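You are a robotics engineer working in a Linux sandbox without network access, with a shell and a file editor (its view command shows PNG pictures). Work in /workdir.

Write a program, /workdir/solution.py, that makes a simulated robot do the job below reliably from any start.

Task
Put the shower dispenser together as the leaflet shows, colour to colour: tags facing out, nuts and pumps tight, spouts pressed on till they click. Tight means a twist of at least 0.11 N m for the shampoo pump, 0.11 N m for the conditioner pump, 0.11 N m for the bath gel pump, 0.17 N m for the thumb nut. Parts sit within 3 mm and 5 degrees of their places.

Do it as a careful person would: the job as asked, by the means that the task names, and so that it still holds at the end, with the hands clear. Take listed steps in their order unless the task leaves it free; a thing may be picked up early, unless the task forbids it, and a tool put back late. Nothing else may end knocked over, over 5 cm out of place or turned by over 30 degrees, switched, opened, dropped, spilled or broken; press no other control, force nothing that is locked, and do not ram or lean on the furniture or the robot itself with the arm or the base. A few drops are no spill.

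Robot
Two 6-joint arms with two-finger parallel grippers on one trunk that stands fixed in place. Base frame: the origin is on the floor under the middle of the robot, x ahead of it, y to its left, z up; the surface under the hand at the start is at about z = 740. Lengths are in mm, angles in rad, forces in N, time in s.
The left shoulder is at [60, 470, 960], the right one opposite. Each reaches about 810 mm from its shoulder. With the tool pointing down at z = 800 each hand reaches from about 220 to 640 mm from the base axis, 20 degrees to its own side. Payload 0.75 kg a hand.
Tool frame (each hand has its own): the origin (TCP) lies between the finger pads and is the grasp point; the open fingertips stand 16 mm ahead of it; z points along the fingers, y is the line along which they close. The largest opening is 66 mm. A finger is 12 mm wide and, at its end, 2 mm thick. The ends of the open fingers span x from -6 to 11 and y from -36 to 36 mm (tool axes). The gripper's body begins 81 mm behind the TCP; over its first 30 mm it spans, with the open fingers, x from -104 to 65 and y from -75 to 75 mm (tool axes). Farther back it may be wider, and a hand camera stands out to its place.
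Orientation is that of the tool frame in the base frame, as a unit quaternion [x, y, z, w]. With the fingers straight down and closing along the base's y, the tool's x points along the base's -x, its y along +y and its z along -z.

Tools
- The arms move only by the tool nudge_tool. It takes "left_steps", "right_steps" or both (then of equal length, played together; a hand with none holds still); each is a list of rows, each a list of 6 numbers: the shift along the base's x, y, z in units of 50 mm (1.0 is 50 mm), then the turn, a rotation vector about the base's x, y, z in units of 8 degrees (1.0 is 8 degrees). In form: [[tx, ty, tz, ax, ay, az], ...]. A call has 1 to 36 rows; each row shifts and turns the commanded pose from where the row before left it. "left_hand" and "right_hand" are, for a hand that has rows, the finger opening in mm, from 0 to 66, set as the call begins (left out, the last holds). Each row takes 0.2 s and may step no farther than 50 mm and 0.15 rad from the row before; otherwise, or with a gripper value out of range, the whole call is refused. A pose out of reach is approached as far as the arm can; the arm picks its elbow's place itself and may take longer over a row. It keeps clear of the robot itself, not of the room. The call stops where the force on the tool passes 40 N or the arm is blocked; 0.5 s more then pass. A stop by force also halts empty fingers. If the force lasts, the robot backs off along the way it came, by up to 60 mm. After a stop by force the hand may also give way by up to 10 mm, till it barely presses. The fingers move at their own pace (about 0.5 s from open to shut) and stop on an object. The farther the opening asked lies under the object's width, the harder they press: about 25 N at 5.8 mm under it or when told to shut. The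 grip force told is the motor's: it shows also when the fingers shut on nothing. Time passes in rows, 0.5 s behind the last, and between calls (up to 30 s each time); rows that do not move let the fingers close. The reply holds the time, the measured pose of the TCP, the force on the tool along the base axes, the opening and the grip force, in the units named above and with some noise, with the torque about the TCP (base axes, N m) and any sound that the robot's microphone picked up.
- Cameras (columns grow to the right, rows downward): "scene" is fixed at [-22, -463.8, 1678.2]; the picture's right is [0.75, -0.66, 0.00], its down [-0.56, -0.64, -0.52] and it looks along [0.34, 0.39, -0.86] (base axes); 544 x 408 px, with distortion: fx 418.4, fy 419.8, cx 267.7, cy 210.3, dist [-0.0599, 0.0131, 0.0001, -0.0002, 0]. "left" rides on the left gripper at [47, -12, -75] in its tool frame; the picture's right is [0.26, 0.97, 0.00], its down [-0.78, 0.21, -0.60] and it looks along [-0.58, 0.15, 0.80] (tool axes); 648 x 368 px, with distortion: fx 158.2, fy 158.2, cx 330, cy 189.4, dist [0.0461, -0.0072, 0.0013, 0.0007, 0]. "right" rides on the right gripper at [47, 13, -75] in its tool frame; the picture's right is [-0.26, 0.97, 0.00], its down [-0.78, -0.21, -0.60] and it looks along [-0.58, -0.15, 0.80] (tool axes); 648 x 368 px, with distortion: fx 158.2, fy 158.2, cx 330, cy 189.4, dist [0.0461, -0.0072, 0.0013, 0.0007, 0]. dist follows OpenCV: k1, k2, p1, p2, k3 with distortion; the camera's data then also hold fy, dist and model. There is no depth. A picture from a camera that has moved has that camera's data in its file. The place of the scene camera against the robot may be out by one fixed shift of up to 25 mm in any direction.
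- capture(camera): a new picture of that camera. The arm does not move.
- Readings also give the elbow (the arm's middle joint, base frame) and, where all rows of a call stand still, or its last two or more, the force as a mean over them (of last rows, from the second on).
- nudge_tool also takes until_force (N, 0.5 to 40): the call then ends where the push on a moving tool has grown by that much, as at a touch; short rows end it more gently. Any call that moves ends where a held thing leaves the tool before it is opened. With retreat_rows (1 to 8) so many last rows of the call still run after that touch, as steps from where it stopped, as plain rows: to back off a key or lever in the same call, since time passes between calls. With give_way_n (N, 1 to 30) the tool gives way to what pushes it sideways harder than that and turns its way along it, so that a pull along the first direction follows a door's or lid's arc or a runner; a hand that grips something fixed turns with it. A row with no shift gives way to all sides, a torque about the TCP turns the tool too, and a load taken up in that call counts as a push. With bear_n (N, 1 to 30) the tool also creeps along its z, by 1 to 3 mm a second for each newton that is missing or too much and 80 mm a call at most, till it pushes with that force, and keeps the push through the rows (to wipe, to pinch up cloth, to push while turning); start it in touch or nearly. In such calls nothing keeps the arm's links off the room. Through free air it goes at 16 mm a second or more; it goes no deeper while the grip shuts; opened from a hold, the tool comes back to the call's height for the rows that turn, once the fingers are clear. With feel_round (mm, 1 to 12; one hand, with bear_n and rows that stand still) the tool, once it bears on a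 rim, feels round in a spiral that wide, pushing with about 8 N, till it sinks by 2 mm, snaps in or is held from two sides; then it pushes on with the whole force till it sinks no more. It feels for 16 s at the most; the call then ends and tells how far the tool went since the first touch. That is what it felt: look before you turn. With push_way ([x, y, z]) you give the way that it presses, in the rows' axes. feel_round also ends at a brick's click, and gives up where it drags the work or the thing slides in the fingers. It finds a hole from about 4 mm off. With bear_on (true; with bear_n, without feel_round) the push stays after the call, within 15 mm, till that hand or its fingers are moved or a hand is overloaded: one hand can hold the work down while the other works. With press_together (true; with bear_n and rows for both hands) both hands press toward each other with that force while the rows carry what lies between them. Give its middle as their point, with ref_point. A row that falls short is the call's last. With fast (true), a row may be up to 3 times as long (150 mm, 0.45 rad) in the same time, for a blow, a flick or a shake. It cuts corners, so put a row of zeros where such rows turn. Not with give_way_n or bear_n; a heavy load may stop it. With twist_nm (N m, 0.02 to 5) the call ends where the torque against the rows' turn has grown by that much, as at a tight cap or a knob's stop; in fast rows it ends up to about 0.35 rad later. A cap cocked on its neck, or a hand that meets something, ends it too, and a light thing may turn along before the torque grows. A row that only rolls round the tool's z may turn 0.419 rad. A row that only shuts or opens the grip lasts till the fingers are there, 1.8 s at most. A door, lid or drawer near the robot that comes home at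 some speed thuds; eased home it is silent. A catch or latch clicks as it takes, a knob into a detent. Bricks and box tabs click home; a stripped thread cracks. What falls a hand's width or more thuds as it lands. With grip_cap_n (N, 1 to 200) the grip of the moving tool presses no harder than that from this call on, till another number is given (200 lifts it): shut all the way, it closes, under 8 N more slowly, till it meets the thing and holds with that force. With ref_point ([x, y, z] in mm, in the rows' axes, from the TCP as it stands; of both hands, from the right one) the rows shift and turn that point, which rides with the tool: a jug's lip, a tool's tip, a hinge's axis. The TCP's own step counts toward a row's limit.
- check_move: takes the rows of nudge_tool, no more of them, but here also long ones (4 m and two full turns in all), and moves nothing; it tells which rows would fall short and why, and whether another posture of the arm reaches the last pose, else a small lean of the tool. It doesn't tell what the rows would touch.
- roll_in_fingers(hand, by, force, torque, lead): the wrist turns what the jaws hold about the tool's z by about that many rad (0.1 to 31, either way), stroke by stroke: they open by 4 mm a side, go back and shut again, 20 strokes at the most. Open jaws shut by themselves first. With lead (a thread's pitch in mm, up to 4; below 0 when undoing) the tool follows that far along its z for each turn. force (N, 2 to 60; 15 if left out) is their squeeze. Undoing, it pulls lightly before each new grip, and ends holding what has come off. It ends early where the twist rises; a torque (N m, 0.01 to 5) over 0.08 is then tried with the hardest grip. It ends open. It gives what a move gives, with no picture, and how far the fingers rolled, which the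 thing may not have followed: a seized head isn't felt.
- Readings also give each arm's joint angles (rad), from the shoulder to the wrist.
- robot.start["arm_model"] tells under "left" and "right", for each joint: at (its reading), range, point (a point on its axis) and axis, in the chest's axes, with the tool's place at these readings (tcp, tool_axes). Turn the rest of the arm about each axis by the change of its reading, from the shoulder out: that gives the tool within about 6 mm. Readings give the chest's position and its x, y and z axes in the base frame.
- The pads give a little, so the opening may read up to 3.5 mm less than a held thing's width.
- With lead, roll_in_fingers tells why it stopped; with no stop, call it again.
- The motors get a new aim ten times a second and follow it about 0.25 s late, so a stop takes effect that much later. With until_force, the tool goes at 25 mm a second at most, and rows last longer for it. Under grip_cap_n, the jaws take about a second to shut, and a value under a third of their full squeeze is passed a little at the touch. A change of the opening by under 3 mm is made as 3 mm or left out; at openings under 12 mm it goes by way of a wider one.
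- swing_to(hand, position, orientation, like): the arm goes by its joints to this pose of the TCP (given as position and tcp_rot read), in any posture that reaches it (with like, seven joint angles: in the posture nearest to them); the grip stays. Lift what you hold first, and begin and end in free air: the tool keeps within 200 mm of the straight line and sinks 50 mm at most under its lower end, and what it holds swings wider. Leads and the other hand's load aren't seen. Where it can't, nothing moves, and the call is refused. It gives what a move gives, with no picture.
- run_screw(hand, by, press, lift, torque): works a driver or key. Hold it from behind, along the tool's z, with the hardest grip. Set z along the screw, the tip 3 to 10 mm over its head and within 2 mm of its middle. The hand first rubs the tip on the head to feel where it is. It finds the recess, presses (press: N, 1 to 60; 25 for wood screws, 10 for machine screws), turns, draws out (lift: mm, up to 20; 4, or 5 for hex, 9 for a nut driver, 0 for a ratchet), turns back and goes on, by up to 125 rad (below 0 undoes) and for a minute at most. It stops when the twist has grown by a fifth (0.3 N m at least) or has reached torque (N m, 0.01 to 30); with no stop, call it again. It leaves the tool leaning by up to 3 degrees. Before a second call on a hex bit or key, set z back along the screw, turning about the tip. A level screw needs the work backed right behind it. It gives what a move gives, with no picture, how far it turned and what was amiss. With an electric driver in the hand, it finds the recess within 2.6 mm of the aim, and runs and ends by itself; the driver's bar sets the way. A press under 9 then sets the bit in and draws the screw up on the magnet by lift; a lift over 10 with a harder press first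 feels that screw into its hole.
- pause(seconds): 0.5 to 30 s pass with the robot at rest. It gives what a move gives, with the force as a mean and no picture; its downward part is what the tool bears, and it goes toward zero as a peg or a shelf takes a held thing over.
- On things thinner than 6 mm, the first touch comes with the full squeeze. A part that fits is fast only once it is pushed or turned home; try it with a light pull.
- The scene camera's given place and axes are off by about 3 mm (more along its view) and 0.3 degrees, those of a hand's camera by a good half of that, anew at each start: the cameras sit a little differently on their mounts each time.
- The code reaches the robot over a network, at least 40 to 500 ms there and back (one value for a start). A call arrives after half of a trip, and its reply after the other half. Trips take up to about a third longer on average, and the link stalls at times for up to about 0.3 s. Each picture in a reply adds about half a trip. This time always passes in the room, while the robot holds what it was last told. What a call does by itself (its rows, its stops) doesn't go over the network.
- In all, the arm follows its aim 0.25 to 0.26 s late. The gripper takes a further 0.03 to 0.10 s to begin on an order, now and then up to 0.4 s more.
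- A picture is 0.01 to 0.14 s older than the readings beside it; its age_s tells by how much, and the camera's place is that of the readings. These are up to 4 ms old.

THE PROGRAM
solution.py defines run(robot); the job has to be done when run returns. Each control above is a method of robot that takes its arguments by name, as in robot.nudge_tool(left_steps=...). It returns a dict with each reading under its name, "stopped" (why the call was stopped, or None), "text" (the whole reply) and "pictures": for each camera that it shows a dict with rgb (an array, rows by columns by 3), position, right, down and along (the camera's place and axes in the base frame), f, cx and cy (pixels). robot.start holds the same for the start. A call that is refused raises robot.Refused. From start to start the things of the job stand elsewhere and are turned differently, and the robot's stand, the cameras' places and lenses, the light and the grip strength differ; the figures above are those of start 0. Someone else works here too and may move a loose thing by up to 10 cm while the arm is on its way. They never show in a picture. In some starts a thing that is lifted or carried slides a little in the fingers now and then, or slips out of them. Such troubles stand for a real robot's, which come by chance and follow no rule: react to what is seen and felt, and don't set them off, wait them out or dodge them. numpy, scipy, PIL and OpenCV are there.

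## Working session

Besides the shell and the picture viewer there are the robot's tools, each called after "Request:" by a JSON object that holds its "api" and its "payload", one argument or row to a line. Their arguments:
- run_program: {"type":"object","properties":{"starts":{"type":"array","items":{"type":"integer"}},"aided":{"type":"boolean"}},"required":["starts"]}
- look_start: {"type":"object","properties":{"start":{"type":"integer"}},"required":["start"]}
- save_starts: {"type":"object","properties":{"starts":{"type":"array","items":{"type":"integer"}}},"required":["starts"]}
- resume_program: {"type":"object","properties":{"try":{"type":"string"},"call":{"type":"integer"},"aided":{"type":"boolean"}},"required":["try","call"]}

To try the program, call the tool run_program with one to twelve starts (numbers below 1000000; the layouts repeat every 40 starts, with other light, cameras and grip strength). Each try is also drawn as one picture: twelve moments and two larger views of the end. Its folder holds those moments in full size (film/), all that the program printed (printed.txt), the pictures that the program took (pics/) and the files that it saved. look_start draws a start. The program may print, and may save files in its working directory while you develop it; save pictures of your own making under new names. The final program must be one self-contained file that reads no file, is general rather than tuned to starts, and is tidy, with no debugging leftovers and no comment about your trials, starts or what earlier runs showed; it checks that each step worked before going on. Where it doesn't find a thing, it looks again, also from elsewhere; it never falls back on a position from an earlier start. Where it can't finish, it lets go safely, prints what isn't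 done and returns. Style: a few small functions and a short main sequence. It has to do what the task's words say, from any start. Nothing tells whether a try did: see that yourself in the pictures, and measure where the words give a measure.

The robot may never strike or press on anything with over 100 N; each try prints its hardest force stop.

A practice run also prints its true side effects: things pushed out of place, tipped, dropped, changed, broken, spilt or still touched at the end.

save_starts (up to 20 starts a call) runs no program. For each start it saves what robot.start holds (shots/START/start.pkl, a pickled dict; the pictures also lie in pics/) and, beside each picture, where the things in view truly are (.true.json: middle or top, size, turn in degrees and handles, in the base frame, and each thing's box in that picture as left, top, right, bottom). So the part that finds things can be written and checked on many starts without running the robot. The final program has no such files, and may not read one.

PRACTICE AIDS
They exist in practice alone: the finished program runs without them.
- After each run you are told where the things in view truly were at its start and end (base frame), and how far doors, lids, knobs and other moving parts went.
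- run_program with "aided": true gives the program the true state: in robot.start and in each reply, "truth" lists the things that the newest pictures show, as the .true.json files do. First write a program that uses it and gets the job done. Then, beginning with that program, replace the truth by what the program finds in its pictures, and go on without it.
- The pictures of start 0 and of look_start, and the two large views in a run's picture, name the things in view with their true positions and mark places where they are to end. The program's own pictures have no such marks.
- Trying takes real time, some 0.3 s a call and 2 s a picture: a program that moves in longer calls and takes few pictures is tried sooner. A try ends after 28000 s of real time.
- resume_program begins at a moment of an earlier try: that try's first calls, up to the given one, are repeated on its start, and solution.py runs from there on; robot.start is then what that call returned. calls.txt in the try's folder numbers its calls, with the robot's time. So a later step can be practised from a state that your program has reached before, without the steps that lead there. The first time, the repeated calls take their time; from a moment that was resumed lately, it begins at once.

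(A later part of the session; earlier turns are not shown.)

```bash
cd /workdir; cat src/d_arm.py src/f_bench.py
```

```text
from c_vision import *  # DEV

# ---------------------------------------------------------------- calibration and arm control


JITTER = np.array([1.2, 1.8, 2.5, 2.5, 3, 3.5]) / 1000
STIFFNESS = np.array([43, 265, 227, 78, 37, 10.4]) * 1000


class Trouble(Exception):
    """A step that did not work."""


class Stopped(Trouble):
    """A move that the robot ended early."""


class Moved(Trouble):
    """The holder has been moved."""


class OutOfReach(Trouble):
    """A step for which there is no room."""


class Calibration:
    """Kalman filter over what the joint readings hide, with the holder as its landmark.

    For each arm: six joint offsets, six droops under weight, the camera's shift and turn on its
    mount and the shoulder's on the trunk. Then the holder's x, y and yaw.
    """

    PART = {"left": slice(0, 24), "right": slice(24, 48)}

    def __init__(self):
        arm = np.r_[np.array([1.2, 1.2, 1.2, 2.5, 1.5, 2.5]) * DEG, np.array([0, 0.05, 0.1, 0.3, 0.3, 0]) * DEG,
                    1.7, 1.7, 2.4, [0.2 * DEG] * 3, 3, 3, 2, [0.3 * DEG] * 3]
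        self.x = np.zeros(51)
        self.cov = np.diag(np.r_[arm, arm, 0, 0, 0] ** 2)

    def state(self, side, x=None):
        return (self.x if x is None else x)[self.PART[side]].reshape(4, 6)

    def holder(self, x=None):
        return on_table(*(self.x if x is None else x)[48:])

    def loosen_holder(self, by, pose=None):
        """Allow for the holder standing that many mm off."""
        self.cov[48:, 48:] += np.diag([by, by, by / 150]) ** 2
        if pose is not None:
            self.x[48:] = *pose[:2, 3], yaw_of(pose)

    def bend(self, side, q, x=None):
        offsets, droops = self.state(side, x)[:2]
        return offsets + droops * weight_torque(q)

    def trunk(self, side, x=None):
        return shift(*SHOULDER[side]) @ pose_of(self.state(side, x)[3]) @ shift(*-SHOULDER[side])

    def tool(self, side, q, x=None):
        return self.trunk(side, x) @ forward(side, q + self.bend(side, q, x))

    def mount(self, arm, x=None):
        return arm.mount @ pose_of(self.state(arm.side, x)[2])

    def camera(self, picture, x=None):
        return self.tool(picture.arm.side, picture.q, x) @ self.mount(picture.arm, x)

    def loosen_joints(self, side):
        """Allow for what the model misses from one posture to the next."""
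        offsets = np.arange(6) + self.PART[side].start
        self.cov[offsets, offsets] += (0.05 * DEG) ** 2

    def learn(self, expected, fit):
        """Take in a fit in the camera's frame; expected(x) is the pose that a state foretells for it.

        A miss that is too large to be the arm's is put down to the holder having been moved.
        """
        def miss(x):
            return six_of(inv(fit.pose) @ expected(x))
        noise = inv(fit.information + np.eye(6) * 1e-6) * 3 + np.diag(np.r_[[0.3] * 3, [0.1 * DEG] * 3] ** 2)
        x = self.x
        for _ in range(3):
            now = miss(x)
            slopes = np.array([(miss(x + e * 1e-5) - now) / 1e-5 for e in np.eye(len(x))]).T
            if x is self.x: surprise = now @ inv(slopes @ self.cov @ slopes.T + noise) @ now  # DEV
            if x is self.x and now @ inv(slopes @ self.cov @ slopes.T + noise) @ now > 35:
                self.loosen_holder(norm(now * [1, 1, 0, 0, 0, 150]))
            gain = self.cov @ slopes.T @ inv(slopes @ self.cov @ slopes.T + noise)
            x = self.x - gain @ (now + slopes @ (self.x - x))
        note('learn', fit.share, fit.count, 'before', miss(self.x) / UNITS, 'holder', x[48:] / [1, 1, DEG], 'chi', round(surprise))  # DEV
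        self.x, self.cov = x, self.cov - gain @ slopes @ self.cov


class Arm:
    """Moves one arm through joint angles, allowing for the slack that friction leaves in each joint."""

    def __init__(self, robot, side, calibration):
        self.robot, self.side, self.calibration = robot, side, calibration
        self.sounds, self.held, self.in_hand, self.parked = "", None, None, False
        self.take(robot.start)
        self.slack, self.slack_cov = np.ones((6, 2)), np.array([np.diag([0, 0.2]) ** 2] * 6)
        self.start_anew()
        self.mount = inv(forward(side, self.q)) @ Picture(robot.start["pictures"][side]).given
        self.pictures = 0

    def start_anew(self):
        """The robot has made the measured pose its commanded one."""
        self.aim, self.heading, self.slack[:, 0] = self.q + self.sag(self.q), np.zeros(6), 0
        self.slack_cov[:, 0, 0] += 0.003 ** 2
        self.bare_slack = self.slack.copy()

    def take(self, reply):
        side = self.side
        q = np.delete(reply[side + "_joint angles"], 2) * ([1] * 6 if side == "right" else [-1, 1, 1, -1, 1, -1])
        read = shift(*reply[side + "_position"])
        read[:3, :3] = Rotation.from_quat(reply[side + "_tcp_rot"]).as_matrix()
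        fine = inverse(side, moved(read, gap(read, forward(side, q)) * [0, 0, 0, 0.5, 0.5, 0.5]))
        self.q = q if fine is None or abs(fine - q).max() > 0.05 else fine
        self.opening, self.grip = reply[side + "_gripper_width"], reply[side + "_grasp_force"]
        self.reply, self.sounds = reply, self.sounds + str(reply.get("heard") or "")

    def tool(self, q=None):
        return self.calibration.tool(self.side, self.q if q is None else q)

    def joints(self, tool, margin=0.03):
        """The joint readings at which the tool truly has this pose; None where it cannot."""
        q = inverse(self.side, inv(self.calibration.trunk(self.side)) @ tool)
        if q is not None:
            q = q - self.calibration.bend(self.side, q - self.calibration.state(self.side)[0])
            if np.all((q > JOINT_LOW + margin) & (q < JOINT_HIGH - margin)):
                return q
        return None

    def path(self, tools):
        """Joint readings for some poses; the arm waits out those that it cannot reach."""
        path = [self.q]
        for tool in tools:
            q = self.joints(tool, -0.03)
            path.append(path[-1] if q is None else q)
        return path[1:]

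    def play(self, q):
        return ([2.2, 10.5, 7.5, 2, 3.5, 3] + [0, 1.25, 0, 3, 3, 0] * abs(weight_torque(q))) / 1000

    def sag(self, q):
        return [0, -3.3, -1.2, -5, -5, 0] * weight_torque(q) / 1000

    def aim_for(self, q):
        return q + self.sag(q) + self.slack[:, 0] + self.slack[:, 1] * self.heading * self.play(q)

    def send(self, aims, opening=None, **options):
        rows = []
        for a, b in zip([self.aim, *aims], aims):
            step = gap(forward(self.side, a), forward(self.side, b))
            only_rolls = abs(b - a)[:5].max() < 1e-6
            n = int(max(norm(step[:3]) / 49, norm(step[3:]) / (0.41 if only_rolls else 0.147))) + 1
            rows += [(step / n / [50, 50, 50, 8 * DEG, 8 * DEG, 8 * DEG]).tolist()] * n
        if opening is not None:
            options[self.side + "_hand"] = float(opening)
        for i in range(0, len(rows), 36):
            self.take(self.robot.nudge_tool(**{self.side + "_steps": rows[i:i + 36]}, **options))
            if self.reply["stopped"]:
                note('STOPPED', self.reply["stopped"])  # DEV
                self.start_anew()
                raise Stopped(f"the {self.side} arm was stopped: {self.reply['stopped']}")
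        self.aim = np.array(aims[-1])

    def follow(self, path, push=None, **options):
        """Go through joint readings, one a row: in touch with a push (N), or in free air, which tells more about the slack."""
        start, aims = self.q, []
        for a, b, force in zip([start, *path], path, np.broadcast_to(0 if push is None else push, (len(path), 3))):
            self.heading = np.where(abs(b - a) > 2e-4, np.sign(b - a), self.heading)
            aims.append(self.aim_for(b) + force @ jacobian(self.side, b)[:3] / STIFFNESS)
        self.send(aims + aims[-1:], **options)
        if push is None:
            travel = min(abs(self.q - start).max(), 0.5)
            for j, (lag, play) in enumerate(zip(self.aim - self.q - self.sag(self.q), self.play(self.q))):
                cov = self.slack_cov[j] + np.diag([play * 0.15, 0.03]) ** 2 * (travel + 0.05)
                h = np.array([1, self.heading[j] * play])
                gain = cov @ h / (h @ cov @ h + JITTER[j] ** 2)
                self.slack[j] += gain * (lag - h @ self.slack[j])
                self.slack_cov[j] = cov - np.outer(gain, h @ cov)

    def sweep(self, a, b, step=42.0, straight=False):
        """Joint readings from a to b, evenly spaced in the joints or along the tool's straight way."""
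        if straight:
            path = [self.joints(tool, -0.03) for tool in line(self.tool(a), self.tool(b), step)]
            return None if any(q is None for q in path) or abs(np.diff([a, *path], axis=0)).max() > 0.3 else path
        tools = [forward(self.side, a + (b - a) * t) for t in np.linspace(0, 1, 7)]
        fastest = max(max(norm(g[:3]), norm(g[3:]) * 330) for g in map(gap, tools, tools[1:])) * 6
        return list(np.linspace(a, b, int(fastest / step) + 2)[1:])

    def go(self, goal, step=25.0, push=None):
        """Go straight to a pose; with a push (N), bear down with that much at the end."""
        path = self.path(line(self.tool(), goal, step))
        self.follow(path, None if push is None else np.linspace(0, -push * UP, len(path) + 1)[1:])

    def settle(self, goal, within=0.8, tries=4):
        """Correct till the tool is that near to a pose."""
        for k in range(tries):
            miss = gap(self.tool(), goal)
            if norm(miss * [1, 1, 0.4, 30, 30, 30]) < within:
                break
            self.go(goal)
        note('settle', k, gap(self.tool(), goal) / [1, 1, 1, DEG, DEG, DEG])  # DEV

    def swing(self, axis, grip, first, last, step, **options):
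        """Carry a grip round the z of `axis` from one angle to another."""
        path, aims = self.path([axis @ turn(2, a) @ grip for a in np.linspace(first, last, int(abs(last - first) / step) + 2)]), []
        for a, b in zip(path, path[1:]):
            self.heading = np.clip((b - a) / step / 0.02, -1, 1)
            aims.append(self.aim_for(b))
        self.send(aims, **options)

    def angle_round(self, axis, grip, first, last):
        """At which angle of a swing the tool stands."""
        angles = np.linspace(first, last, 25)
        paths = [(self.joints(axis @ turn(2, a) @ grip, -0.1), a) for a in angles]
        near = min((norm(q - self.q), a) for q, a in paths if q is not None)[1]
        return near + yaw_of(inv(axis @ turn(2, near)) @ self.tool() @ inv(grip))

    def outward(self):
        """The level directions away from the shoulder and round it."""
        out = unit((self.tool()[:3, 3] - SHOULDER[self.side]) * [1, 1, 0])
        return out, np.cross(UP, out)

    def rake(self, tool, size, rock):
        """Bear down and zigzag across a pose, away from the shoulder: that way the joints leave the hand free to drop."""
        (out, aside), phases = self.outward(), np.r_[0, 0, np.linspace(0, 7 * np.pi, 29)]
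        path = self.path([moved(tool, [*size * ((a / 10 - 1) * out + np.sin(a) * aside), 0, 0, rock * np.sin(a * 4 / 7)]) for a in phases])
        self.follow(path, 0.3 * (out + np.outer(np.cos(phases), aside)) - 3 * UP)

    def hold(self, thing, in_hand=None):
        """Note what the fingers hold now; its weight changes the slack."""
        self.held, self.in_hand, self.held_width, self.tries = thing, in_hand, self.opening, 0
        if thing is None:
            self.slack = self.bare_slack
        else:
            self.bare_slack = self.slack.copy()
            self.slack_cov[1:5, 0, 0] += 0.004 ** 2 * isinstance(thing, (Refill, Plate))

    def relax(self, opening=None):
        """Stop pushing any way."""
        self.heading = np.zeros(6)
        self.send([self.aim_for(self.q)] * 2, opening)

    def jaws(self, opening):
        """Open or shut the fingers, and wait till they are there."""
        self.relax(opening)
        for _ in range(3):
            if self.grip < 12 if opening == 0 else abs(self.opening - opening) > 3:
                self.send([self.aim])

    def look(self):
        picture = Picture(self.robot.capture(camera=self.side)["pictures"][self.side])
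        self.pictures += 1
        mount = inv(forward(self.side, self.q)) @ picture.given
        self.mount = moved(self.mount, gap(self.mount, mount) / self.pictures)
        self.q = inverse(self.side, picture.given @ inv(self.mount))
        picture.arm, picture.q = self, self.q
        picture.screens = [(fingers(round(self.opening)), inv(self.calibration.mount(self)))]
        return picture
from e_plan import *  # DEV

# ---------------------------------------------------------------- what is where

PRODUCT = {"green": "shampoo", "pink": "conditioner", "yellow": "bath gel"}
MIDDLE_OF_TABLE, NEAR_SIDE = (180, 750, -400, 400), (100, 450, -600, 600)
HOLDER_VIEWS = ((50, 15, 0, 0), (30, 10, 55, 0), (90, 30, 45, 45), (70, 30, 0, 0), (30, 10, -55, 0), (90, 30, -45, -45))
TABLE_VIEWS = ((270, 130), (420, 130), (560, 150), (570, 450), (420, 450), (260, 450))


class Bench:
    """The two arms and all that is known of the things on the table."""

    def __init__(self, robot):
        def three(kind, y, z):
            return [kind(f"{PRODUCT[colour]} {kind.__name__.lower()}", shift(x, y, z), colour) for colour, x in BAY.items()]
        self.robot, self.calibration, self.waiting, self.edge, self.trouble = robot, Calibration(), [], 0.0, None
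        self.arms = [Arm(robot, side, self.calibration) for side in SHOULDER]
        self.holder, self.plate = Holder("holder", np.eye(4)), Plate("lock plate", shift(0, ROW, 121.5))
        self.stand, self.plate_rest = PumpStand("pump stand"), PlateRest("plate rest")
        tags, refills, pumps, spouts = three(Tag, CLIP, 8), three(Refill, ROW, 8), three(Pump, ROW, 132), three(Spout, ROW, 158)
        nuts = [Nut("thumb nut", shift(x, ROW, 127.5)) for x in (-POST, POST)]
        self.steps = [tags, refills, [self.plate], nuts, pumps, spouts]
        self.things = [self.holder, Leaflet("leaflet"), Roll("roll"), self.stand, self.plate, self.plate_rest,
                       TagStand("tag stand"), *refills, *pumps, *spouts, *tags, *nuts]

    def known(self, *but):
        """The things whose poses are known; those that sit on the holder go with it."""
        for thing in self.things:
            if thing.seat is not None:
                thing.pose = self.calibration.holder() @ thing.seat
        return [thing for thing in self.things if thing.pose is not None and thing not in but]

    def built(self):
        return self.holder, *(thing for thing in self.things if thing.done)

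    def room(self, *but):
        return Room([(thing, thing.pose) for thing in self.known(*but)], self.edge)

    def loose_parts(self):
        return [thing for thing in self.known() if thing.place is not None and thing.seat is None]

    def view(self, picture, *but):
        """A picture as a view of the base frame, with all that may hide a thing in it."""
        frame = inv(self.calibration.camera(picture))
        return picture, frame, picture.screens + [(thing.model, frame @ thing.pose) for thing in self.known(*but)]


def move(bench, arm, q, opening=None):
    """Take an arm, with what it holds, to some joint readings."""
    paths = (route(bench.room(), arm, arm.q, q, opening or arm.opening, arm.held, arm.in_hand, tries) for tries in (0, 2000) if q is not None)
    path = next(filter(None, paths), None)
    if path is None:
        raise Trouble(f"the {arm.side} arm finds no clear way")
    arm.parked = False
    arm.follow(path, opening=opening if arm.held is None else None)


def park(bench, but=None):
    for arm in bench.arms:
        if not arm.parked and arm is not but:
            move(bench, arm, home(arm))
            arm.parked = True


def travel(bench, arm, q, opening=None):
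    """Move an arm once the other has made way."""
    park(bench, arm)
    move(bench, arm, q, opening)


def bearing(arm, point):
    return np.arctan2(*(point[:2] - SHOULDER[arm.side][:2])[::-1])


def look_from(bench, places, opening=14):
    """A picture from the first of some (arm, tool pose) that can be got to: a list of one, or of none."""
    room = bench.room()
    for arm, tool in places:
        if room.strain(arm, tool, opening, -10 * UP) < 4.5 and route(room, arm, arm.q, arm.joints(tool), opening, arm.held, arm.in_hand):
            travel(bench, arm, arm.joints(tool), opening)
            return [arm.look()]
    return []


def stances(arm, spot, yaw, lean=0, aside=0.0):
    """Poses of a hand at a spot, leaning out more and more."""
    return [(arm, shift(*spot) @ tool_down(yaw, lean * DEG, bearing(arm, spot) + aside)) for lean in range(lean, 66, 8)]


def look_at(bench, point, normal):
    """A close picture of a point, from the side that a normal tells."""
    def cost(place):
        arm, tool = place
        sight = point - apply(tool, arm.mount[:3, 3])
        return norm(sight) / 40 + leaning(tool) + arm.parked + norm(point - SHOULDER[arm.side]) / 100 - 12 * min(-unit(sight) @ normal, 0.65) - sight[0] / 200
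    places = [(arm, shift(*point) @ tool_down(yaw * DEG, lean * DEG, bearing(arm, point)) @ shift(0.66 * far, 0, -far))
              for arm, far, yaw, lean in product(bench.arms, (65, 110, 170), range(0, 360, 20), (0, 15, 30, 45, 60))]
    return look_from(bench, sorted(places, key=cost), 66)


@lru_cache(1)
def joined(things):
    """One model of the holder and the parts on it."""
    return Model([(material, apply(thing.place, corners)) for thing in things for material, corners in thing.model.pieces], 2.5)


def fit_holder(bench, view, guesses, reaches=(10, 8, 6, 4, 3, 2)):
    """The holder's pose in the camera's frame, from the best of some guesses in the base frame."""
    picture, frame, screens = view
    fits = [Fit([(picture, np.eye(4), screens)], joined(bench.built()), frame @ guess, [10] * 3 + [0.06] * 3, reaches) for guess in guesses]
    return max(fits, key=Fit.worth)


def sight_holder(bench, picture, camera):
    """Where one picture shows the holder: a list of one pose, or of none.

    It looks much the same one bay to either side, so that is tried too.
    """
    found, view = Finder([picture], [camera], MIDDLE_OF_TABLE).scan(bench.holder, np.eye(4), 2), (picture, inv(camera), None)
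    fit = fit_holder(bench, view, [pose @ spin @ shift(y=y) for (_, pose), spin, y in product(found, spins(2), (-12, 0, 12))])
    fit = fit_holder(bench, view, [camera @ fit.pose @ shift(x) for x in BAY.values()])
    note('sight holder', fit.share, fit.count, six_of(camera @ fit.pose) / UNITS)  # DEV
    return [camera @ fit.pose] if fit.share > 0.6 and fit.count > 80 else []


def watch_holder(bench, picture, anywhere=False):
    """Refine the calibration by a picture of the holder. Tells whether it was there; None if too little of it is in view."""
    calibration, view = bench.calibration, bench.view(picture, *bench.built())
    guesses = sight_holder(bench, picture, calibration.camera(picture)) if anywhere else [calibration.holder()]
    if not guesses:
        return False
    fit = fit_holder(bench, view, guesses, (6, 4, 3, 2))
    if fit.share < 0.68:
        wide = fit_holder(bench, view, guesses + [guesses[0] @ shift(*12 * spin[:2, 0]) for spin in spins(4)])
        fit = wide if wide.worth() > max(0.48, fit.worth() + 0.1) else fit
    if fit.worth() < 0.4:
        note('holder unseen', fit.share, fit.count, fit.shown)  # DEV
        return False if fit.shown > 100 and fit.share < 0.33 else None
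    calibration.loosen_joints(picture.arm.side)
    calibration.learn(lambda x: inv(calibration.camera(picture, x)) @ calibration.holder(x), fit)
    return True


def find_holder_again(bench):
    """Look where the holder has got to."""
    for normal in (UP, *-np.eye(3)[:2], np.eye(3)[1]):
        for picture in look_at(bench, apply(bench.calibration.holder(), (0, -40, 130)), normal):
            bench.calibration.loosen_holder(20)
            if watch_holder(bench, picture, True) or watch_holder(bench, picture):
                return
    raise Trouble("the holder is not to be seen")


def check_holder(bench, picture, crept=0.5):
    before = bench.calibration.holder()
    bench.calibration.loosen_holder(crept)
    if watch_holder(bench, picture) is False or norm(gap(before, bench.calibration.holder())[:2]) > 15:
        raise Moved("the holder is not where it was")


def watch_fingers(bench, picture):
    """Refine the camera's place on the hand by how it shows the fingers."""
    def expected(x=None):
        return inv(bench.calibration.mount(picture.arm, x))
    model = picture.screens[0][0]
    bench.calibration.learn(expected, Fit([(picture, np.eye(4), [])], model, expected(), [1.5] * 3 + [0.003] * 3, (10, 6, 4, 3, 2)))
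    picture.screens = [(model, expected())]


def calibrate(bench, arm):
    """Look at the holder from several sides, to learn where the hand truly is."""
    good = 0
    for back, lean, yaw, aside in HOLDER_VIEWS * 2:
        centre = bench.calibration.holder()[:3, 3]
        way = bearing(arm, centre)
        spot = centre + apply(turn(2, way + aside * DEG), (-back, 0, 200))
        for picture in look_from(bench, stances(arm, spot, way + yaw * DEG, lean, aside * DEG), 66 if good % 3 else 30):
            watch_fingers(bench, picture)
            good += bool(good and watch_holder(bench, picture) or watch_holder(bench, picture, True))
        if good == len(HOLDER_VIEWS):
            return
    if good < 3:
        raise Trouble(f"the {arm.side} camera does not show the holder")


def table_views(bench, arm):
    out = np.sign(SHOULDER[arm.side][1])
    for x, y in TABLE_VIEWS:
        yield from look_from(bench, stances(arm, np.array([x, y * out, 980]), -15 * DEG * out))


def find_holder(bench, picture):
    """Find roughly where the holder stands, by the scene camera's picture or else by the hands' cameras."""
    for view in chain([picture], *(table_views(bench, arm) for arm in bench.arms)):
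        for pose in sight_holder(bench, view, view.given):
            bench.holder.seat = np.eye(4)
            return bench.calibration.loosen_holder(30, pose)
    raise Trouble("the holder is not to be seen")


def find_things(bench, pictures, things, area):
    """Look for some things in pictures: first the plain cases, lying the usual way, then the others."""
    finder = Finder(pictures, [bench.calibration.camera(picture) for picture in pictures], area)
    for thing in bench.known():
        finder.rule_out(thing)
    for (least, ways), thing in product([(0.62, 1), (0.44, None)] + [(0.25, None)] * (len(pictures) > 2), things):
        if thing.pose is None:
            thing.pose = finder.find(thing, thing.rests[:ways], bench.known(), least)
            if thing.pose is not None:
                note('found', thing.name, finder.last, six_of(thing.pose) / UNITS)  # DEV
                finder.rule_out(thing)


def take_stock(bench):
    """Look over the whole table for everything that is not on the holder."""
    pictures = [picture for arm in bench.arms[::-1] for picture in table_views(bench, arm)]
    loose = [thing for thing in bench.things if thing.seat is None and thing is not bench.plate_rest]
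    for thing in loose:
        thing.pose = thing.pose if isinstance(thing, Fixture) else None
    bench.edge = Finder(pictures, list(map(bench.calibration.camera, pictures)), NEAR_SIDE).table_edge()
    note('edge', bench.edge)  # DEV
    find_things(bench, pictures, loose, (bench.edge - 15, 920, -635, 650))


def get_bearings(bench):
    park(bench)
    find_holder(bench, Picture(bench.robot.capture(camera="scene")["pictures"]["scene"]))
    for arm in bench.arms:
        calibrate(bench, arm)
    take_stock(bench)
    if bench.plate.pose is not None:
        bench.plate_rest.pose = bench.plate.pose @ inv(Plate.rests[0])
```

```bash
cd /workdir; cat src/e_plan.py
```

```text
from d_arm import *  # DEV

# ---------------------------------------------------------------- keeping clear

GRIPPER_BLOCKS = ((-19, 19, -75.5, 75.5, -99, -78), (-36, 19, -21, 21, -135, -88), (-112, -60, -25, 25, -136, -94),
                  (-60, -36, -12, 12, -135, -114), (19, 66, -28, 28, -94, -69), (-32, 32, -32, 32, -200, -135))
ROBOT_BASE = (-300, 168, -650, 650, 0, 833, 0)
BASE_MARGIN, MARGIN = 11.0, np.array([0.1, 0.035, 0.1, 0.1, 0.08, 0.1])
PARKED_HAND = {"left": (120, 390, 390, 600, 1070, 1400, 0), "right": (120, 390, -600, -390, 1070, 1400, 0)}


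def skin(corners, step=9.0):
    """Points all over the hull of some corners."""
    points = []
    for a, b, c in corners[ConvexHull(corners).simplices]:
        n = int(max(norm(a - b), norm(b - c), norm(c - a)) / step) + 1
        points += [a + (b - a) * i / n + (c - a) * j / n for i in range(n + 1) for j in range(n + 1 - i)]
    points = np.r_[corners, points]
    return points[np.unique((points / step * 1.3).round(), axis=0, return_index=True)[1]]


@lru_cache(None)
def gripper_skin(opening):
    wedge = np.r_[box(-4, 9, 0, 2.5, 16, 16), box(26, 26, 6, 29, -43, -56), box(-29, -29, 6, 29, -50, -58), box(-19, 19, 7, 28, -76, -76)]
    pair = [skin((wedge + [0, opening / 2, 0]) * [1, s, 1], 6.0) for s in (-1, 1)]
    return np.vstack(pair + [skin(box(*block), 12.0) for block in GRIPPER_BLOCKS])


def in_reach(arm, tool):
    return norm(tool[:3, 3] - tool[:3, 2] * HAND - SHOULDER[arm.side]) < UPPER + FOREARM


def leaning(tool):
    return 1.2 * np.arccos(min(1, -tool[2, 2]))


class Room:
    """What a hand has to keep off: the robot itself, and some things, given as (thing, pose); and the x of the table's edge."""

    def __init__(self, poses, edge=0.0):
        self.poses, self.edge = poses, edge
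        placed = [(np.eye(4), s) for s in (*PARKED_HAND.values(), ROBOT_BASE)]
        placed += [(pose, s) for thing, pose in poses for s in thing.solids]
        solids = np.array([s for _, s in placed], float)
        self.half, self.grown = (solids[:, 1:6:2] - solids[:, 0:6:2]) / 2, solids[:, 6]
        self.into = np.array([inv(pose @ shift(*c)) for (pose, _), c in zip(placed, solids[:, 0:6:2] + self.half)])
        self.strains = {}

    def distances(self, points, which):
        into = self.into[which]
        out = np.maximum(abs(into[:, :3, :3] @ points.T + into[:, :3, 3:]) - self.half[which][:, :, None], 0) ** 2
        return np.sqrt(np.maximum(np.sqrt(out[:, 0] + out[:, 1]) - self.grown[which][:, None], 0) ** 2 + out[:, 2])

    def distance(self, points, side="left", cap=40.0):
        """How far each point is from the nearest solid, as far as one arm is concerned."""
        near = self.distances(points[::max(1, len(points) // 50)], slice(None)).min(1) < cap + 30
        near[list(PARKED_HAND).index(side)] = False
        return self.distances(points, near).min(0, initial=cap)

    def clearance(self, arm, q, opening, load=None):
        """How far the hand, the forearm and a load (points in the tool's frame) stay from everything.

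        The fingertips count as farther off than they are, since they are meant to come close.
        """
        f = arm.calibration.trunk(arm.side) @ frames(arm.side, q + arm.calibration.bend(arm.side, q))
        hand = gripper_skin(2 * round(opening / 2))
        points = apply(f[6], hand)
        if points[:, 0].min() < ROBOT_BASE[1] + 50:
            over = np.maximum(apply(forward(arm.side, q), hand)[:, ::2] - ROBOT_BASE[1::4], 0)
            if norm(over, axis=1).min() < BASE_MARGIN:
                return 0.0
        free = np.minimum(self.distance(points, arm.side, 30), points[:, 2] - TABLE)
        least = (free * np.interp(hand[:, 2], [-20, 5], [1, 5])).min()
        least = min(least, self.distance(np.linspace(f[2, :3, 3], f[3, :3, 3], 10), arm.side, 68).min() - 38)
        if load is not None:
            points = apply(f[6], load)
            least = min(least, self.distance(points, arm.side).min(), points[:, 2].min() - TABLE)
        return least

    def strain(self, arm, tool, opening, way):
        """What speaks against coming to a tool pose from `way` off; infinite where it cannot be done."""
        if not in_reach(arm, tool):
            return np.inf
        key = (arm.side, opening, (np.r_[tool.ravel(), way].round(2) + 0.0).tobytes())
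        if key not in self.strains:
            self.strains[key], path, free = np.inf, [], np.inf
            for offset in (0 * way, way / 2, way, -3 * UP):
                path.append(arm.joints(shift(*offset) @ tool, MARGIN))
                if path[-1] is None or abs(path[-1] - path[0]).max() > 1.0:
                    return np.inf
            for q in path[:3]:
                free = min(free, self.clearance(arm, q, opening))
                if free < 2.5:
                    return np.inf
            _, _, elbow, _, wrist, _ = np.min(path, 0)
            self.strains[key] = (12 / free + 6 * max(0, 0.65 - elbow) + 6 * max(0, 0.6 - wrist) + 40 * max(0, path[0][1] - 1.1)
                                 + 0.15 * abs(path[0][[3, 5]]).sum() + leaning(tool))
        return self.strains[key]


def load_points(thing, pose):
    return apply(pose, thing.model.points[::max(1, len(thing.model.points) // 250)])


def home(arm, x=270):
    out = np.sign(SHOULDER[arm.side][1])
    return inverse(arm.side, shift(x, 500 * out, 1090) @ tool_down(-0.5 * out))


def ways_up(arm, q):
    """Stops that lead from some joint readings up into free air, ever higher."""
    yield [q]
    tool = forward(arm.side, q)
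    for height in (45, 100, 170, 250):
        wrist = tool[:3, 3] - tool[:3, 2] * HAND - SHOULDER[arm.side] + height * UP
        inward = min(0, np.sqrt(max(598 ** 2 - wrist[2] ** 2, 150 ** 2)) - norm(wrist[:2])) * unit(wrist[:2])
        stop = inverse(arm.side, shift(*inward, height) @ tool)
        if stop is not None and abs(stop - q).max() < 1.8:
            yield [q, np.clip(stop, JOINT_LOW + 0.03, JOINT_HIGH - 0.03)]


def wander(arm, trees, clear, tries):
    """Grow two trees of ways by random steps till they can be joined; gives the stops from one root to the other."""
    rng = np.random.default_rng(0)
    for k in range(tries):
        own, other = trees[k % 3 // 2], trees[1 - k % 3 // 2]
        way = own[rng.integers(len(own), size=2).max()]
        step = rng.normal(size=6) * np.repeat(rng.random(2) * [80, 0.5], 3)
        q = arm.joints(moved(arm.tool(way[-1]), step))
        if q is not None and abs(q - way[-1]).max() < 1.5 and clear([way[-1], q]):
            own += [way + up for up in islice(ways_up(arm, q), 0, None, 3) if clear(up)]
            meet = min(other, key=lambda way: norm(way[-1] - own[-1][-1]) * rng.uniform(1, 1.5))
            if clear([own[-1][-1], meet[-1]]):
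                rest, stops = (own[-1] + meet[::-1])[::1 if own is trees[0] else -1], []
                while len(rest) > 1:
                    stops.append(rest[0])
                    rest = rest[max((j for j in range(2, len(rest)) if clear([rest[0], rest[j]])), default=1):]
                return stops + rest
    return None


def route(room, arm, start, goal, opening, thing=None, in_hand=None, tries=0):
    """Joint readings, one a row, that lead clear of everything from start to goal; None if none are found."""
    load = None if thing is None else load_points(thing, in_hand)
    ends = [(forward(arm.side, q)[:3, 3], room.clearance(arm, q, opening, load)) for q in (start, goal)]
    upright = isinstance(thing, Refill) and max(tilt_of(forward(arm.side, q) @ in_hand) for q in (start, goal)) + 0.25

    @lru_cache(None)
    def leg(a, b, straight=False):
        if a > b:
            return leg(b, a) and leg(b, a)[::-1]
        rows, since = [np.array(a)], 0.0
        for q in arm.sweep(np.array(a), np.array(b), 10.5, straight) or [None]:
            if q is None or upright and tilt_of(forward(arm.side, q) @ in_hand) > upright:
                return None if straight else leg(a, b, True)
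            at, free = forward(arm.side, q)[:3, 3], room.clearance(arm, q, opening, load)
            if free < min(12 if tries else 18, *(0.7 * own + 0.06 * norm(at - end) - 1 for end, own in ends)):
                return None
            since += 10.5
            if since >= min(42, 1.6 * free):
                rows, since = rows + [q], 0.0
        return rows + [np.array(b)] * (since > 0)

    def clear(stops):
        return all(leg(tuple(a), tuple(b)) for a, b in zip(stops, stops[1:]))

    trees = [list(filter(clear, ways_up(arm, q))) for q in (start, goal)]
    ways = sorted(product(enumerate(trees[0]), enumerate(trees[1])), key=lambda pair: pair[0][0] + pair[1][0])
    ways = (out + middle + into[::-1] for middle, ((_, out), (_, into)) in product(([], [home(arm, 400)], [home(arm)]), ways))
    stops = next(filter(clear, ways), None) or wander(arm, trees, clear, tries)
    return stops and [q for a, b in zip(stops, stops[1:]) for q in leg(tuple(a), tuple(b))[1:]]


# ---------------------------------------------------------------- choosing hand and grip

Hold = namedtuple("Hold", "cost arm grip width pose way then", defaults=[None] * 3)
SET_DOWN = 6.5
WIDE, NARROW = 16, 10


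def way_up(thing, pose, grip, ledges=()):
    """The rise from a grip that takes the fingers clear of the thing, and the thing clear of its ledges."""
    return UP * max(thing.top(pose) - pose[2] @ grip[:, 3] + 45, max(ledges, default=0) + 20)


def ranked(room, holds, spare):
    """Those of some holds that an open hand can come to, each with its strain added, the cheapest first."""
    queue = [(hold.cost + leaning(hold.pose @ hold.grip) + 0.4, False, k) for k, hold in enumerate(holds)]
    heapify(queue)
    while queue:
        cost, final, k = heappop(queue)
        hold = holds[k]
        if final:
            yield hold._replace(cost=cost)
        else:
            strain = room.strain(hold.arm, hold.pose @ hold.grip, min(66, hold.width + spare), hold.way)
            if strain < np.inf:
                heappush(queue, (hold.cost + strain, True, k))


def all_holds(arms, thing):
    return [Hold(cost, arm, grip, width) for (cost, grip, width), arm in product(thing.grips, arms)]


def takes(room, holds, thing, pose):
    """Those of the holds by which a thing can be taken from a pose, from above or along the fingers.

    A grip is made a little shallower where the fingertips would meet what the thing lies on.
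    """
    pose = shift(z=max(0, TABLE - thing.bottom(pose))) @ pose
    options = []
    for hold, askew in product(holds, (0, *thing.askew)):
        tool = pose @ hold.grip @ PADS @ turn(0, askew * DEG) @ inv(PADS)
        if tool[2, 2] < -0.5 and in_reach(hold.arm, tool):
            half = min(66, hold.width + WIDE) / 2 + 2.5
            tips = apply(tool, box(-4, 9, -half, half, 16, 16)[::2]) + np.arange(7)[:, None, None] * UP
            free = np.minimum(room.distance(tips.reshape(-1, 3), cap=2).reshape(7, 4), tips[:, :, 2] - TABLE).min(1)
            for rise in np.flatnonzero(free > 0.9)[:1]:
                grip = inv(pose) @ shift(z=rise) @ pose @ hold.grip
                first = Hold(hold.cost + rise ** 2 / 16 + abs(askew) / 4, hold.arm, grip, hold.width, shift(z=rise) @ tool @ inv(grip), way_up(thing, pose, grip))
                options += [first] + [first._replace(cost=first.cost + 2, way=10 * UP - 55 * tool[:3, 2])] * int(tool[2, 2] > -0.95)
    return ranked(room, options, WIDE)


def puts(room, holds, thing, goal, ledges=()):
    """Those of the holds by which a thing can be put down at a goal, or in a pose that looks the same."""
    goals, ways = [goal @ spin for spin in thing.alike], [way_up(thing, goal, hold.grip, ledges) for hold in holds]
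    return ranked(room, [Hold(*hold[:4], pose, way, hold) for hold, way in zip(holds, ways) for pose in goals
                         if pose[2] @ hold.grip[:, 2] < 0.1], NARROW)


def free_spots(room, thing, rest, near):
    """Poses just above the bare table with room around them, those near to a point first."""
    rest = shift(*-apply(rest, thing.model.centre)[:2]) @ rest
    yaws = np.arange(0, 2 * np.pi / (len(thing.alike) if rest[2, 2] > 0.9 else 1), np.pi / 4)
    spots = []
    for x, y, yaw in product(range(225, 600, 35), range(-525, 526, 35), yaws):
        pose = on_table(x, y, yaw, SET_DOWN) @ rest
        points = load_points(thing, pose)[::10]
        free = min(room.distance(np.r_[points, points + 70 * UP], cap=60).min(), points[:, 0].min() - room.edge - 25)
        if free > 18:
            spots.append((np.hypot(x - near[0], 2 * (y - near[1])) / 2 - 3 * free, pose))
    return [pose for _, pose in sorted(spots, key=itemgetter(0))]


def usual_holds(arms, thing):
    return [hold for hold in all_holds(arms, thing) if hold.cost <= 2]


def set_downs(room, holds, thing, onward, near):
    """Ways to set a thing down on the table so that one of the onward holds can take it again, if possible upright."""
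    found = []
    for rest in (rest for rest in thing.rests if holds and onward and thing.bottom(rest) < 2):
        for k, spot in enumerate(free_spots(room, thing, rest, near)[:400] if not found else ()):
            for put in islice(puts(room, holds[:12], thing, spot), 1):
                found += [put._replace(cost=put.cost + take.cost + 3) for take in islice(takes(room, onward, thing, shift(z=-SET_DOWN) @ spot), 1)]
            if k > 40 and len(found) > 15:
                break
    return sorted(found, key=itemgetter(0))[:6]


def transfers(room, arms, holds, thing, goal):
    """Ways to bring a held thing to a goal, or else to a spot where it can be gripped anew, the best first."""
    found = list(islice(puts(room, [hold for hold in holds if hold.width > thing.firm - 6], thing, goal, thing.ledges), 6))
    if not found or found[0].cost > 11:
        onward = [put for hold in usual_holds(arms, thing) for put in islice(puts(room, [hold], thing, goal, thing.ledges), 1)]
        found += set_downs(room, holds, thing, onward, (250, 0))
    return sorted(found, key=itemgetter(0))


def best_stroke(room, arms, thing, place):
    """How to turn a part on its thread with the least ado: (worth, arm, grip, first angle, last angle)."""
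    height, width = thing.hold
    angles, best = np.arange(-24, 25) * 15 * DEG, (0,)
    for lean, arm in product(range(0, 61, 6), arms):
        grip = shift(z=height + 3 * ramp(lean, 0, 30)) @ tool_down(0, lean * DEG) @ shift(z=-PADS[2, 3])
        low, last = None, None
        for angle in angles if best[0] < (6 if lean < 12 else 3.2) / (1 + lean / 40) else ():
            tool = place @ turn(2, angle) @ grip
            q = arm.joints(tool) if room.strain(arm, tool, width + NARROW, 30 * UP) < 8 else None
            low = angle if q is None or last is None or abs(q - last).max() > 0.6 else max(low, angle - 5.5)
            last = q
            best = max(best, ((angle - low) / (1 + lean / 40), arm, grip, angle, low), key=itemgetter(0))
    return best


# ---------------------------------------------------------------- making room


AWKWARD = 11.0
FOOTPRINT = np.array(list(product(np.linspace(-145, 145, 25), np.linspace(-55, 55, 10), [5.0])))


def covered(poses, part):
    """Whether one of some things lies on a part."""
    return Room(poses).distance(load_points(part, shift(z=12) @ part.pose)).min() == 0


def take_cost(arms, poses, part):
    """How awkward it is to take a part from among some other things."""
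    if covered([(thing, pose) for thing, pose in poses if isinstance(thing, Pump)], part):
        return 50.0
    return next(takes(Room(poses), all_holds(arms, part), part, part.pose), [99.0])[0]


def dragged(pose, point, pull):
    """The poses that the holder goes through when it is dragged by one of its points."""
    poses, count = [pose], int(norm(pull) / 14) + 1
    for _ in range(count):
        x, y, _ = poses[-1][:3, :3] @ point
        spin = (x * pull[1] - y * pull[0]) / count / (x * x + y * y + 140 ** 2)
        poses.append(moved(poses[-1], [pull[0] / count + spin * y, pull[1] / count - spin * x, 0, 0, 0, spin]))
    return poses


def remoteness(pose, parts):
    """How badly the places of some parts lie for the hands, with the holder at a pose."""
    total = max(0, 270 - apply(pose, FOOTPRINT)[:, 0].min()) / 10
    for part in parts:
        far = [norm((pose @ part.place)[:2, 3] - shoulder[:2]) for shoulder in SHOULDER.values()]
        far = far[int(part.pose[1, 3] < 0)] if isinstance(part, Plate) else min(far)
        total += max(0, far - 575) / (8 if isinstance(part, (Plate, Nut)) else 25)
    return total


def in_the_way(parts, way):
    """Those of some loose parts that the holder meets on a way, or comes too close to at its end."""
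    passed, reached = (cKDTree(np.vstack([apply(pose, FOOTPRINT)[:, :2] for pose in poses])) for poses in (way, way[-1:]))
    spots = {part: load_points(part, part.pose)[::4, :2] for part in parts}
    return [part for part in parts if passed.query(spots[part])[0].min() < 7 or len(way) > 1 and reached.query(spots[part])[0].min() < 18]


def pulls(room, arms, holder, parts):
    """Ways to drag the holder, the best for fitting some parts first: (cost, hold, poses on the way)."""
    fixed = Room([(thing, pose) for thing, pose in room.poses if isinstance(thing, (Fixture, Plate))])
    free = min(14, fixed.distance(apply(holder.pose, FOOTPRINT)).min() - 1)
    holds = {(hold.arm, round(hold.grip[0, 3] / 100)): hold for hold in list(takes(room, all_holds(arms, holder), holder, holder.pose))[::-1]}
    queue = []
    for length, angle, hold in product((30, 60, 90, 130, 180), range(0, 360, 20), holds.values()):
        way = dragged(holder.pose, hold.grip[:3, 3], apply(turn(2, angle * DEG), (length, 0, 0)))
        if apply(way[-1], FOOTPRINT)[:, 0].min() > room.edge + 30:
            heappush(queue, (remoteness(way[-1], parts) + 3 + length / 150 + hold.cost / 5, False, len(queue), hold, way))
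    while queue:
        cost, final, k, hold, way = heappop(queue)
        if final:
            yield cost, hold, way
        elif all(fixed.distance(apply(pose, FOOTPRINT)).min() > free for pose in way) and can_drag(room, holder, hold, way):
            heappush(queue, (cost + 3 * len(in_the_way(parts, way)), True, k, hold, way))


def can_drag(room, thing, hold, way):
    """Whether a hand can go along with a thing, once the loose parts are out of the way."""
    fixed = [(other, pose) for other, pose in room.poses if other is not thing]
    return all(Room([*fixed, (thing, pose)]).strain(hold.arm, pose @ hold.grip, hold.width + NARROW, hold.way) < 9 for pose in way[:0:-3])


def slides(room, arms, stand, goals):
    """For those of some poses to which a hand can slide the pump stand: (hold, poses on the way)."""
    holds = list(islice(takes(room, all_holds(arms, stand), stand, stand.pose), 30))
    for way in ([stand.pose, *line(stand.pose, goal, 12)] for goal in goals):
        yield from islice(((hold, way) for hold in holds if can_drag(room, stand, hold, way)), 1)


def stand_shifts(room, arms, stand, part):
    """Ways to slide the pump stand aside, so that a part is easier to take: (cost, hold, poses on the way)."""
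    others = [(thing, pose) for thing, pose in room.poses if thing not in (stand, part)]
    around, found = Room([*others, (part, part.pose)]), []
    goals = [moved(stand.first_pose, [*apply(turn(2, angle * DEG), (length, 0, 0)), 0, 0, yaw * DEG])
             for (length, yaw), angle in product(((35, 0), (35, 18), (35, -18), (75, 0), (120, 0)), range(0, 360, 30))]
    for hold, way in slides(room, arms, stand, goals):
        touches = [(around.distance(load_points(stand, pose)) < 4).sum() for pose in way]
        cost = max(touches) - touches[0] + norm(gap(stand.first_pose, way[-1]) * [1, 1, 0, 0, 0, 100]) / 20
        found.append((take_cost(arms, [*others, (stand, way[-1])], part) + cost, hold, way))
    return sorted(found, key=itemgetter(0))
```

```bash
cd /workdir; cat src/nt.sh; ls runs | tail -14; head -c 7000 runs/045_start102/notes.txt | grep -v -E "settle|learn" | head -60; grep -n -E "ink|locate .*tag|chose .*tag|placed|seat .*tag" runs/045_start102/notes.txt | head -40
```

```text
#!/bin/bash
# nt.sh RUN START from to [exclude]: notes between two calls
awk -v a=$3 -v b=$4 '{n=substr($1,2)+0; if(n>=a&&n<=b) print}' /workdir/runs/0$1_start$2/notes.txt | grep -v -E "\] (${5:-settle|found})" | sed -E 's/ t[0-9]+ / /; s/(\.[0-9])[0-9]( |\])/\1\2/g; s/ +/ /g; s/\[ /[/g; s/ \]/]/g; s/; the commanded.*//' | cut -c1-150
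044_start100
044_start101
045_start101
045_start102
045_start103
045_start104
045_start105
045_start106
045_start107
045_start108
045_start109
045_start41
045_start91
045_start93
[3 t7 p0] sight holder 0.94 643 [350.2  120.11 733.18   1.05   0.54 -89.73]
[5 t13 p1] sight holder 0.91 790 [350.1   89.53 742.95   1.16  -2.68 -89.97]
[18 t38 p7] sight holder 0.96 857 [357.69  96.1  736.99   1.9   -6.03 -84.99]
[53 t87 p24] edge 170.00
[53 t87 p24] found roll [0.28 0.98] [ 728.17 -450.81  739.58   -0.28    0.15   -0.  ]
[53 t87 p24] found pump stand [0.48 0.83] [ 503.34 -227.46  741.24   -0.47   -0.32   72.9 ]
[53 t87 p24] found lock plate [0.26 0.69] [190.17 292.8  753.8   -0.24  -0.42  92.31]
[53 t87 p24] found tag stand [0.55 0.82] [332.24 377.36 742.75   0.28   0.07 116.12]
[53 t87 p24] found shampoo refill [0.57 0.91] [466.13 308.45 739.16  -0.09   0.12  20.86]
[53 t87 p24] found conditioner refill [0.65 0.88] [482.95  86.09 740.43  -0.1    0.18  59.08]
[53 t87 p24] found bath gel refill [0.61 0.7 ] [443.48 568.53 740.19   0.66  -0.28  50.02]
[53 t87 p24] found shampoo pump [0.52 0.86] [341.06 -72.32 757.67   1.59  83.85  -1.73]
[53 t87 p24] found conditioner pump [0.56 0.79] [ 221.25    7.74  758.53 -116.85   14.29  122.54]
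[53 t87 p24] found bath gel pump [0.56 0.8 ] [ 373.66 -213.78  759.39 -111.56   21.56  118.35]
[53 t87 p24] found shampoo spout [0.73 0.82] [ 345.21 -334.33  741.74    0.01   -0.02  -44.68]
[53 t87 p24] found conditioner spout [0.82 0.81] [ 238.51 -188.99  741.36   -0.09    0.08  -99.21]
[53 t87 p24] found shampoo tag [0.39 0.86] [297.46 452.41 745.15  -0.01   0.05 -64.36]
[53 t87 p24] found conditioner tag [0.63 0.9 ] [364.66 309.28 744.9   -0.58  -0.33 115.34]
[53 t87 p24] found thumb nut [0.62 0.91] [ 272.51 -137.92  741.51   -0.03    0.02   -0.  ]
[53 t87 p24] found leaflet [0.58 0.55] [603.02 150.63 741.29  -1.02  -0.06 -92.94]
[53 t87 p24] found bath gel spout [0.84 0.52] [ 440.    -83.39  741.68    0.02    0.02 -151.52]
[53 t87 p24] found bath gel tag [0.2 0.9] [332.18 376.02 745.05   0.22  -0.05 115.07]
[53 t87 p24] ===== holder real 139
[64 t118 p29] found thumb nut [0.33 0.97] [456.63  -6.22 740.08  -0.02  -0.01   0.  ]
[64 t118 p29] remoteness 0.00 9.04
[64 t118 p29] early conditioner pump False
[64 t118 p29] chose conditioner pump right 5.80 33 [ 506.26 -420.    762.5 ] 11.00 0
[66 t132 p30] locate conditioner pump 0.87 186 [ 1.19 -1.2   0.54 -0.06 -0.29  0.23] TRUE [-0.3 -1.2 -3.5] yaw 90 tilt 87
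[71 t139 p30] grasp 33 31.80 32.60 [ 0.7  -1.49  0.04  0.21  0.47 -0.08]
[73 t141 p31] edges 0.55 111
[73 t141 p31] in hand conditioner pump [0.01 0.11 0.04 0.02 0.27 0.23]
[77 t155 p31] set down [ 1.15  0.03  2.86 -0.1  -0.18  0.07]
[79 t158 p31] ===== bath gel tag real 258
[82 t165 p32] locate bath gel tag 0.88 46 [-2.2   0.21 -0.79 -0.09 -0.36  0.7 ] TRUE [-3.   0.8  0.7] yaw 0 tilt 0
[82 t165 p32] ink -1 0.10
[82 t165 p32] chose bath gel tag left 1.88 5 [289.4   29.56 748.  ] 0.00 0
[84 t170 p33] locate bath gel tag 0.94 49 [ 3.2   1.4   0.1   0.18 -0.19  0.59] TRUE [-1.7 -2.4  0.6] yaw -1 tilt 0
[89 t176 p33] grasp 5 3.40 33.40 [ 0.14 -0.08  0.17  0.02  0.16 -0.04]
[91 t178 p34] edges 0.66 48
[91 t178 p34] in hand bath gel tag [-0.54  0.27 -0.11  0.06  0.05  0.37]
[93 t183 p35] edges 0.91 70
[93 t183 p35] in hand bath gel tag [-0.34  0.14 -0.08  0.17  0.32 -0.27]
[93 t183 p35] hover TRUE [-0.3 -0.3  1.3] yaw -0 tilt 1
[98 t190 p35] sink [ 0.36  0.2  12.64 -0.22 -0.02  0.11]
[99 t197 p35] raked 0.70 [ 0.05 -0.79 12.12  0.37  0.13  0.16]
[103 t202 p35] sink [ 0.39 -0.73  6.27 -0.35  0.19  0.17]
[104 t202 p36] edges 0.98 56
[104 t202 p36] in hand bath gel tag [-0.24  0.08 -0.04  0.07 -0.02 -0.14]
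[104 t202 p36] passed 0.45 TRUE [-1.2 -0.4  1. ] yaw -0 tilt 0
[106 t205 p36] placed TRUE [-1.   0.3  0. ] yaw 0 tilt 0
[107 t205 p37] seat bath gel tag 0.51 39 [ 0.24  0.66 -0.03  1.21  0.07 -0.09] TRUE [-1.   0.3  0. ] yaw 0 tilt 0
[107 t205 p37] ===== conditioner tag real 305
[109 t211 p38] locate conditioner tag 0.98 62 [ 3.82 -0.91  0.74 -0.28  0.07  0.28] TRUE [-0.8 -2.6 -0.6] yaw 0 tilt 0
[109 t211 p38] ink -1 0.25
[109 t211 p38] chose conditioner tag left 1.85 5 
59:[82 t165 p32] locate bath gel tag 0.88 46 [-2.2   0.21 -0.79 -0.09 -0.36  0.7 ] TRUE [-3.   0.8  0.7] yaw 0 tilt 0
60:[82 t165 p32] ink -1 0.10
61:[82 t165 p32] chose bath gel tag left 1.88 5 [289.4   29.56 748.  ] 0.00 0
62:[84 t170 p33] locate bath gel tag 0.94 49 [ 3.2   1.4   0.1   0.18 -0.19  0.59] TRUE [-1.7 -2.4  0.6] yaw -1 tilt 0
72:[98 t190 p35] sink [ 0.36  0.2  12.64 -0.22 -0.02  0.11]
74:[103 t202 p35] sink [ 0.39 -0.73  6.27 -0.35  0.19  0.17]
78:[106 t205 p36] placed TRUE [-1.   0.3  0. ] yaw 0 tilt 0
80:[107 t205 p37] seat bath gel tag 0.51 39 [ 0.24  0.66 -0.03  1.21  0.07 -0.09] TRUE [-1.   0.3  0. ] yaw 0 tilt 0
82:[109 t211 p38] locate conditioner tag 0.98 62 [ 3.82 -0.91  0.74 -0.28  0.07  0.28] TRUE [-0.8 -2.6 -0.6] yaw 0 tilt 0
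83:[109 t211 p38] ink -1 0.25
84:[109 t211 p38] chose conditioner tag left 1.85 5 [288.81 104.32 748.  ] 0.00 0
85:[111 t215 p39] locate conditioner tag 1.00 53 [-1.66 -1.02 -0.04  0.21 -0.33  0.35] TRUE [-1.9 -0.9 -0.6] yaw -0 tilt 0
95:[128 t239 p41] sink [ 0.39 -0.81  0.24 -0.11 -0.16  0.16]
99:[131 t242 p42] placed TRUE [0.  0.3 0. ] yaw 0 tilt 0
101:[132 t242 p43] seat conditioner tag 0.72 58 [-0.01 -0.26 -0.01  0.04  0.01  0.16] TRUE [0.  0.3 0. ] yaw 0 tilt 0
103:[134 t247 p44] locate shampoo tag 1.00 56 [ 2.71 -4.38 -0.13  0.14  0.06  0.53] TRUE [-1.1 -1.7 -0. ] yaw -0 tilt 0
104:[134 t247 p44] ink -1 0.07
105:[136 t254 p45] locate shampoo tag 1.00 58 [-0.21  1.23 -0.09 -0.09 -0.   -1.44] TRUE [ 0.2 -1.5  0.1] yaw 1 tilt 0
106:[136 t254 p45] ink 1 0.18
107:[136 t254 p45] chose shampoo tag left 2.61 5 [288.36 178.91 748.  ] 0.00 0
108:[138 t258 p46] locate shampoo tag 1.00 56 [-0.41 -1.66  0.06  0.01  0.04  1.49] TRUE [-1.5 -1.1  0. ] yaw 179 tilt 0
118:[158 t289 p48] sink [ 0.01 -1.69  0.04 -0.47  0.06 -0.19]
122:[161 t292 p49] placed TRUE [0.  1.3 0. ] yaw -180 tilt 0
124:[162 t292 p50] seat shampoo tag 0.62 48 [-0.25  0.7   0.02 -0.24 -0.05 -0.1 ] TRUE [0.  1.3 0. ] yaw -180 tilt 0
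137:[184 t329 p53] sink [ 0.52 -1.04  0.66 -0.35 -0.2  -0.13]
141:[187 t333 p54] placed TRUE [0. 1. 0.] yaw 90 tilt 0
156:[206 t361 p58] sink [-0.67 -0.71  0.53 -0.15 -0.08 -0.35]
160:[209 t365 p59] placed TRUE [-0.  0.  0.] yaw 90 tilt 0
175:[231 t399 p63] sink [ 0.6  -0.73  0.1  -0.29 -0.13  0.13]
179:[234 t403 p64] placed TRUE [-1.  1.  0.] yaw -180 tilt 0
202:[278 t474 p71] sink [-0.02 -0.14  1.25 -0.22 -0.06  0.01]
206:[281 t480 p72] placed TRUE [-1.  -1.  -0.5] yaw -180 tilt 0
219:[296 t510 p76] sink [-0.37 -0.13  5.11 -0.38  0.07 -0.07]
221:[304 t520 p76] sink [ 0.35 -1.03  0.13 -0.3   0.17  0.06]
224:[307 t523 p77] placed TRUE [ 0.   0.  -0.5] yaw 13 tilt 0
258:[365 t649 p83] sink [ 0.64  0.21  5.6   0.02  0.13 -0.06]
260:[370 t655 p83] sink [-0.24  0.24 -0.07 -0.01  0.03 -0.14]
263:[373 t658 p84] placed TRUE [ 0.   1.  -0.5] yaw -5 tilt 0
302:[443 t813 p91] sink [-0.26 -1.86 78.98 -0.89  0.89 -0.28]
307:[451 t824 p92] sink [ 0.67 -0.3   9.23  0.3  -0.06 -0.28]
```

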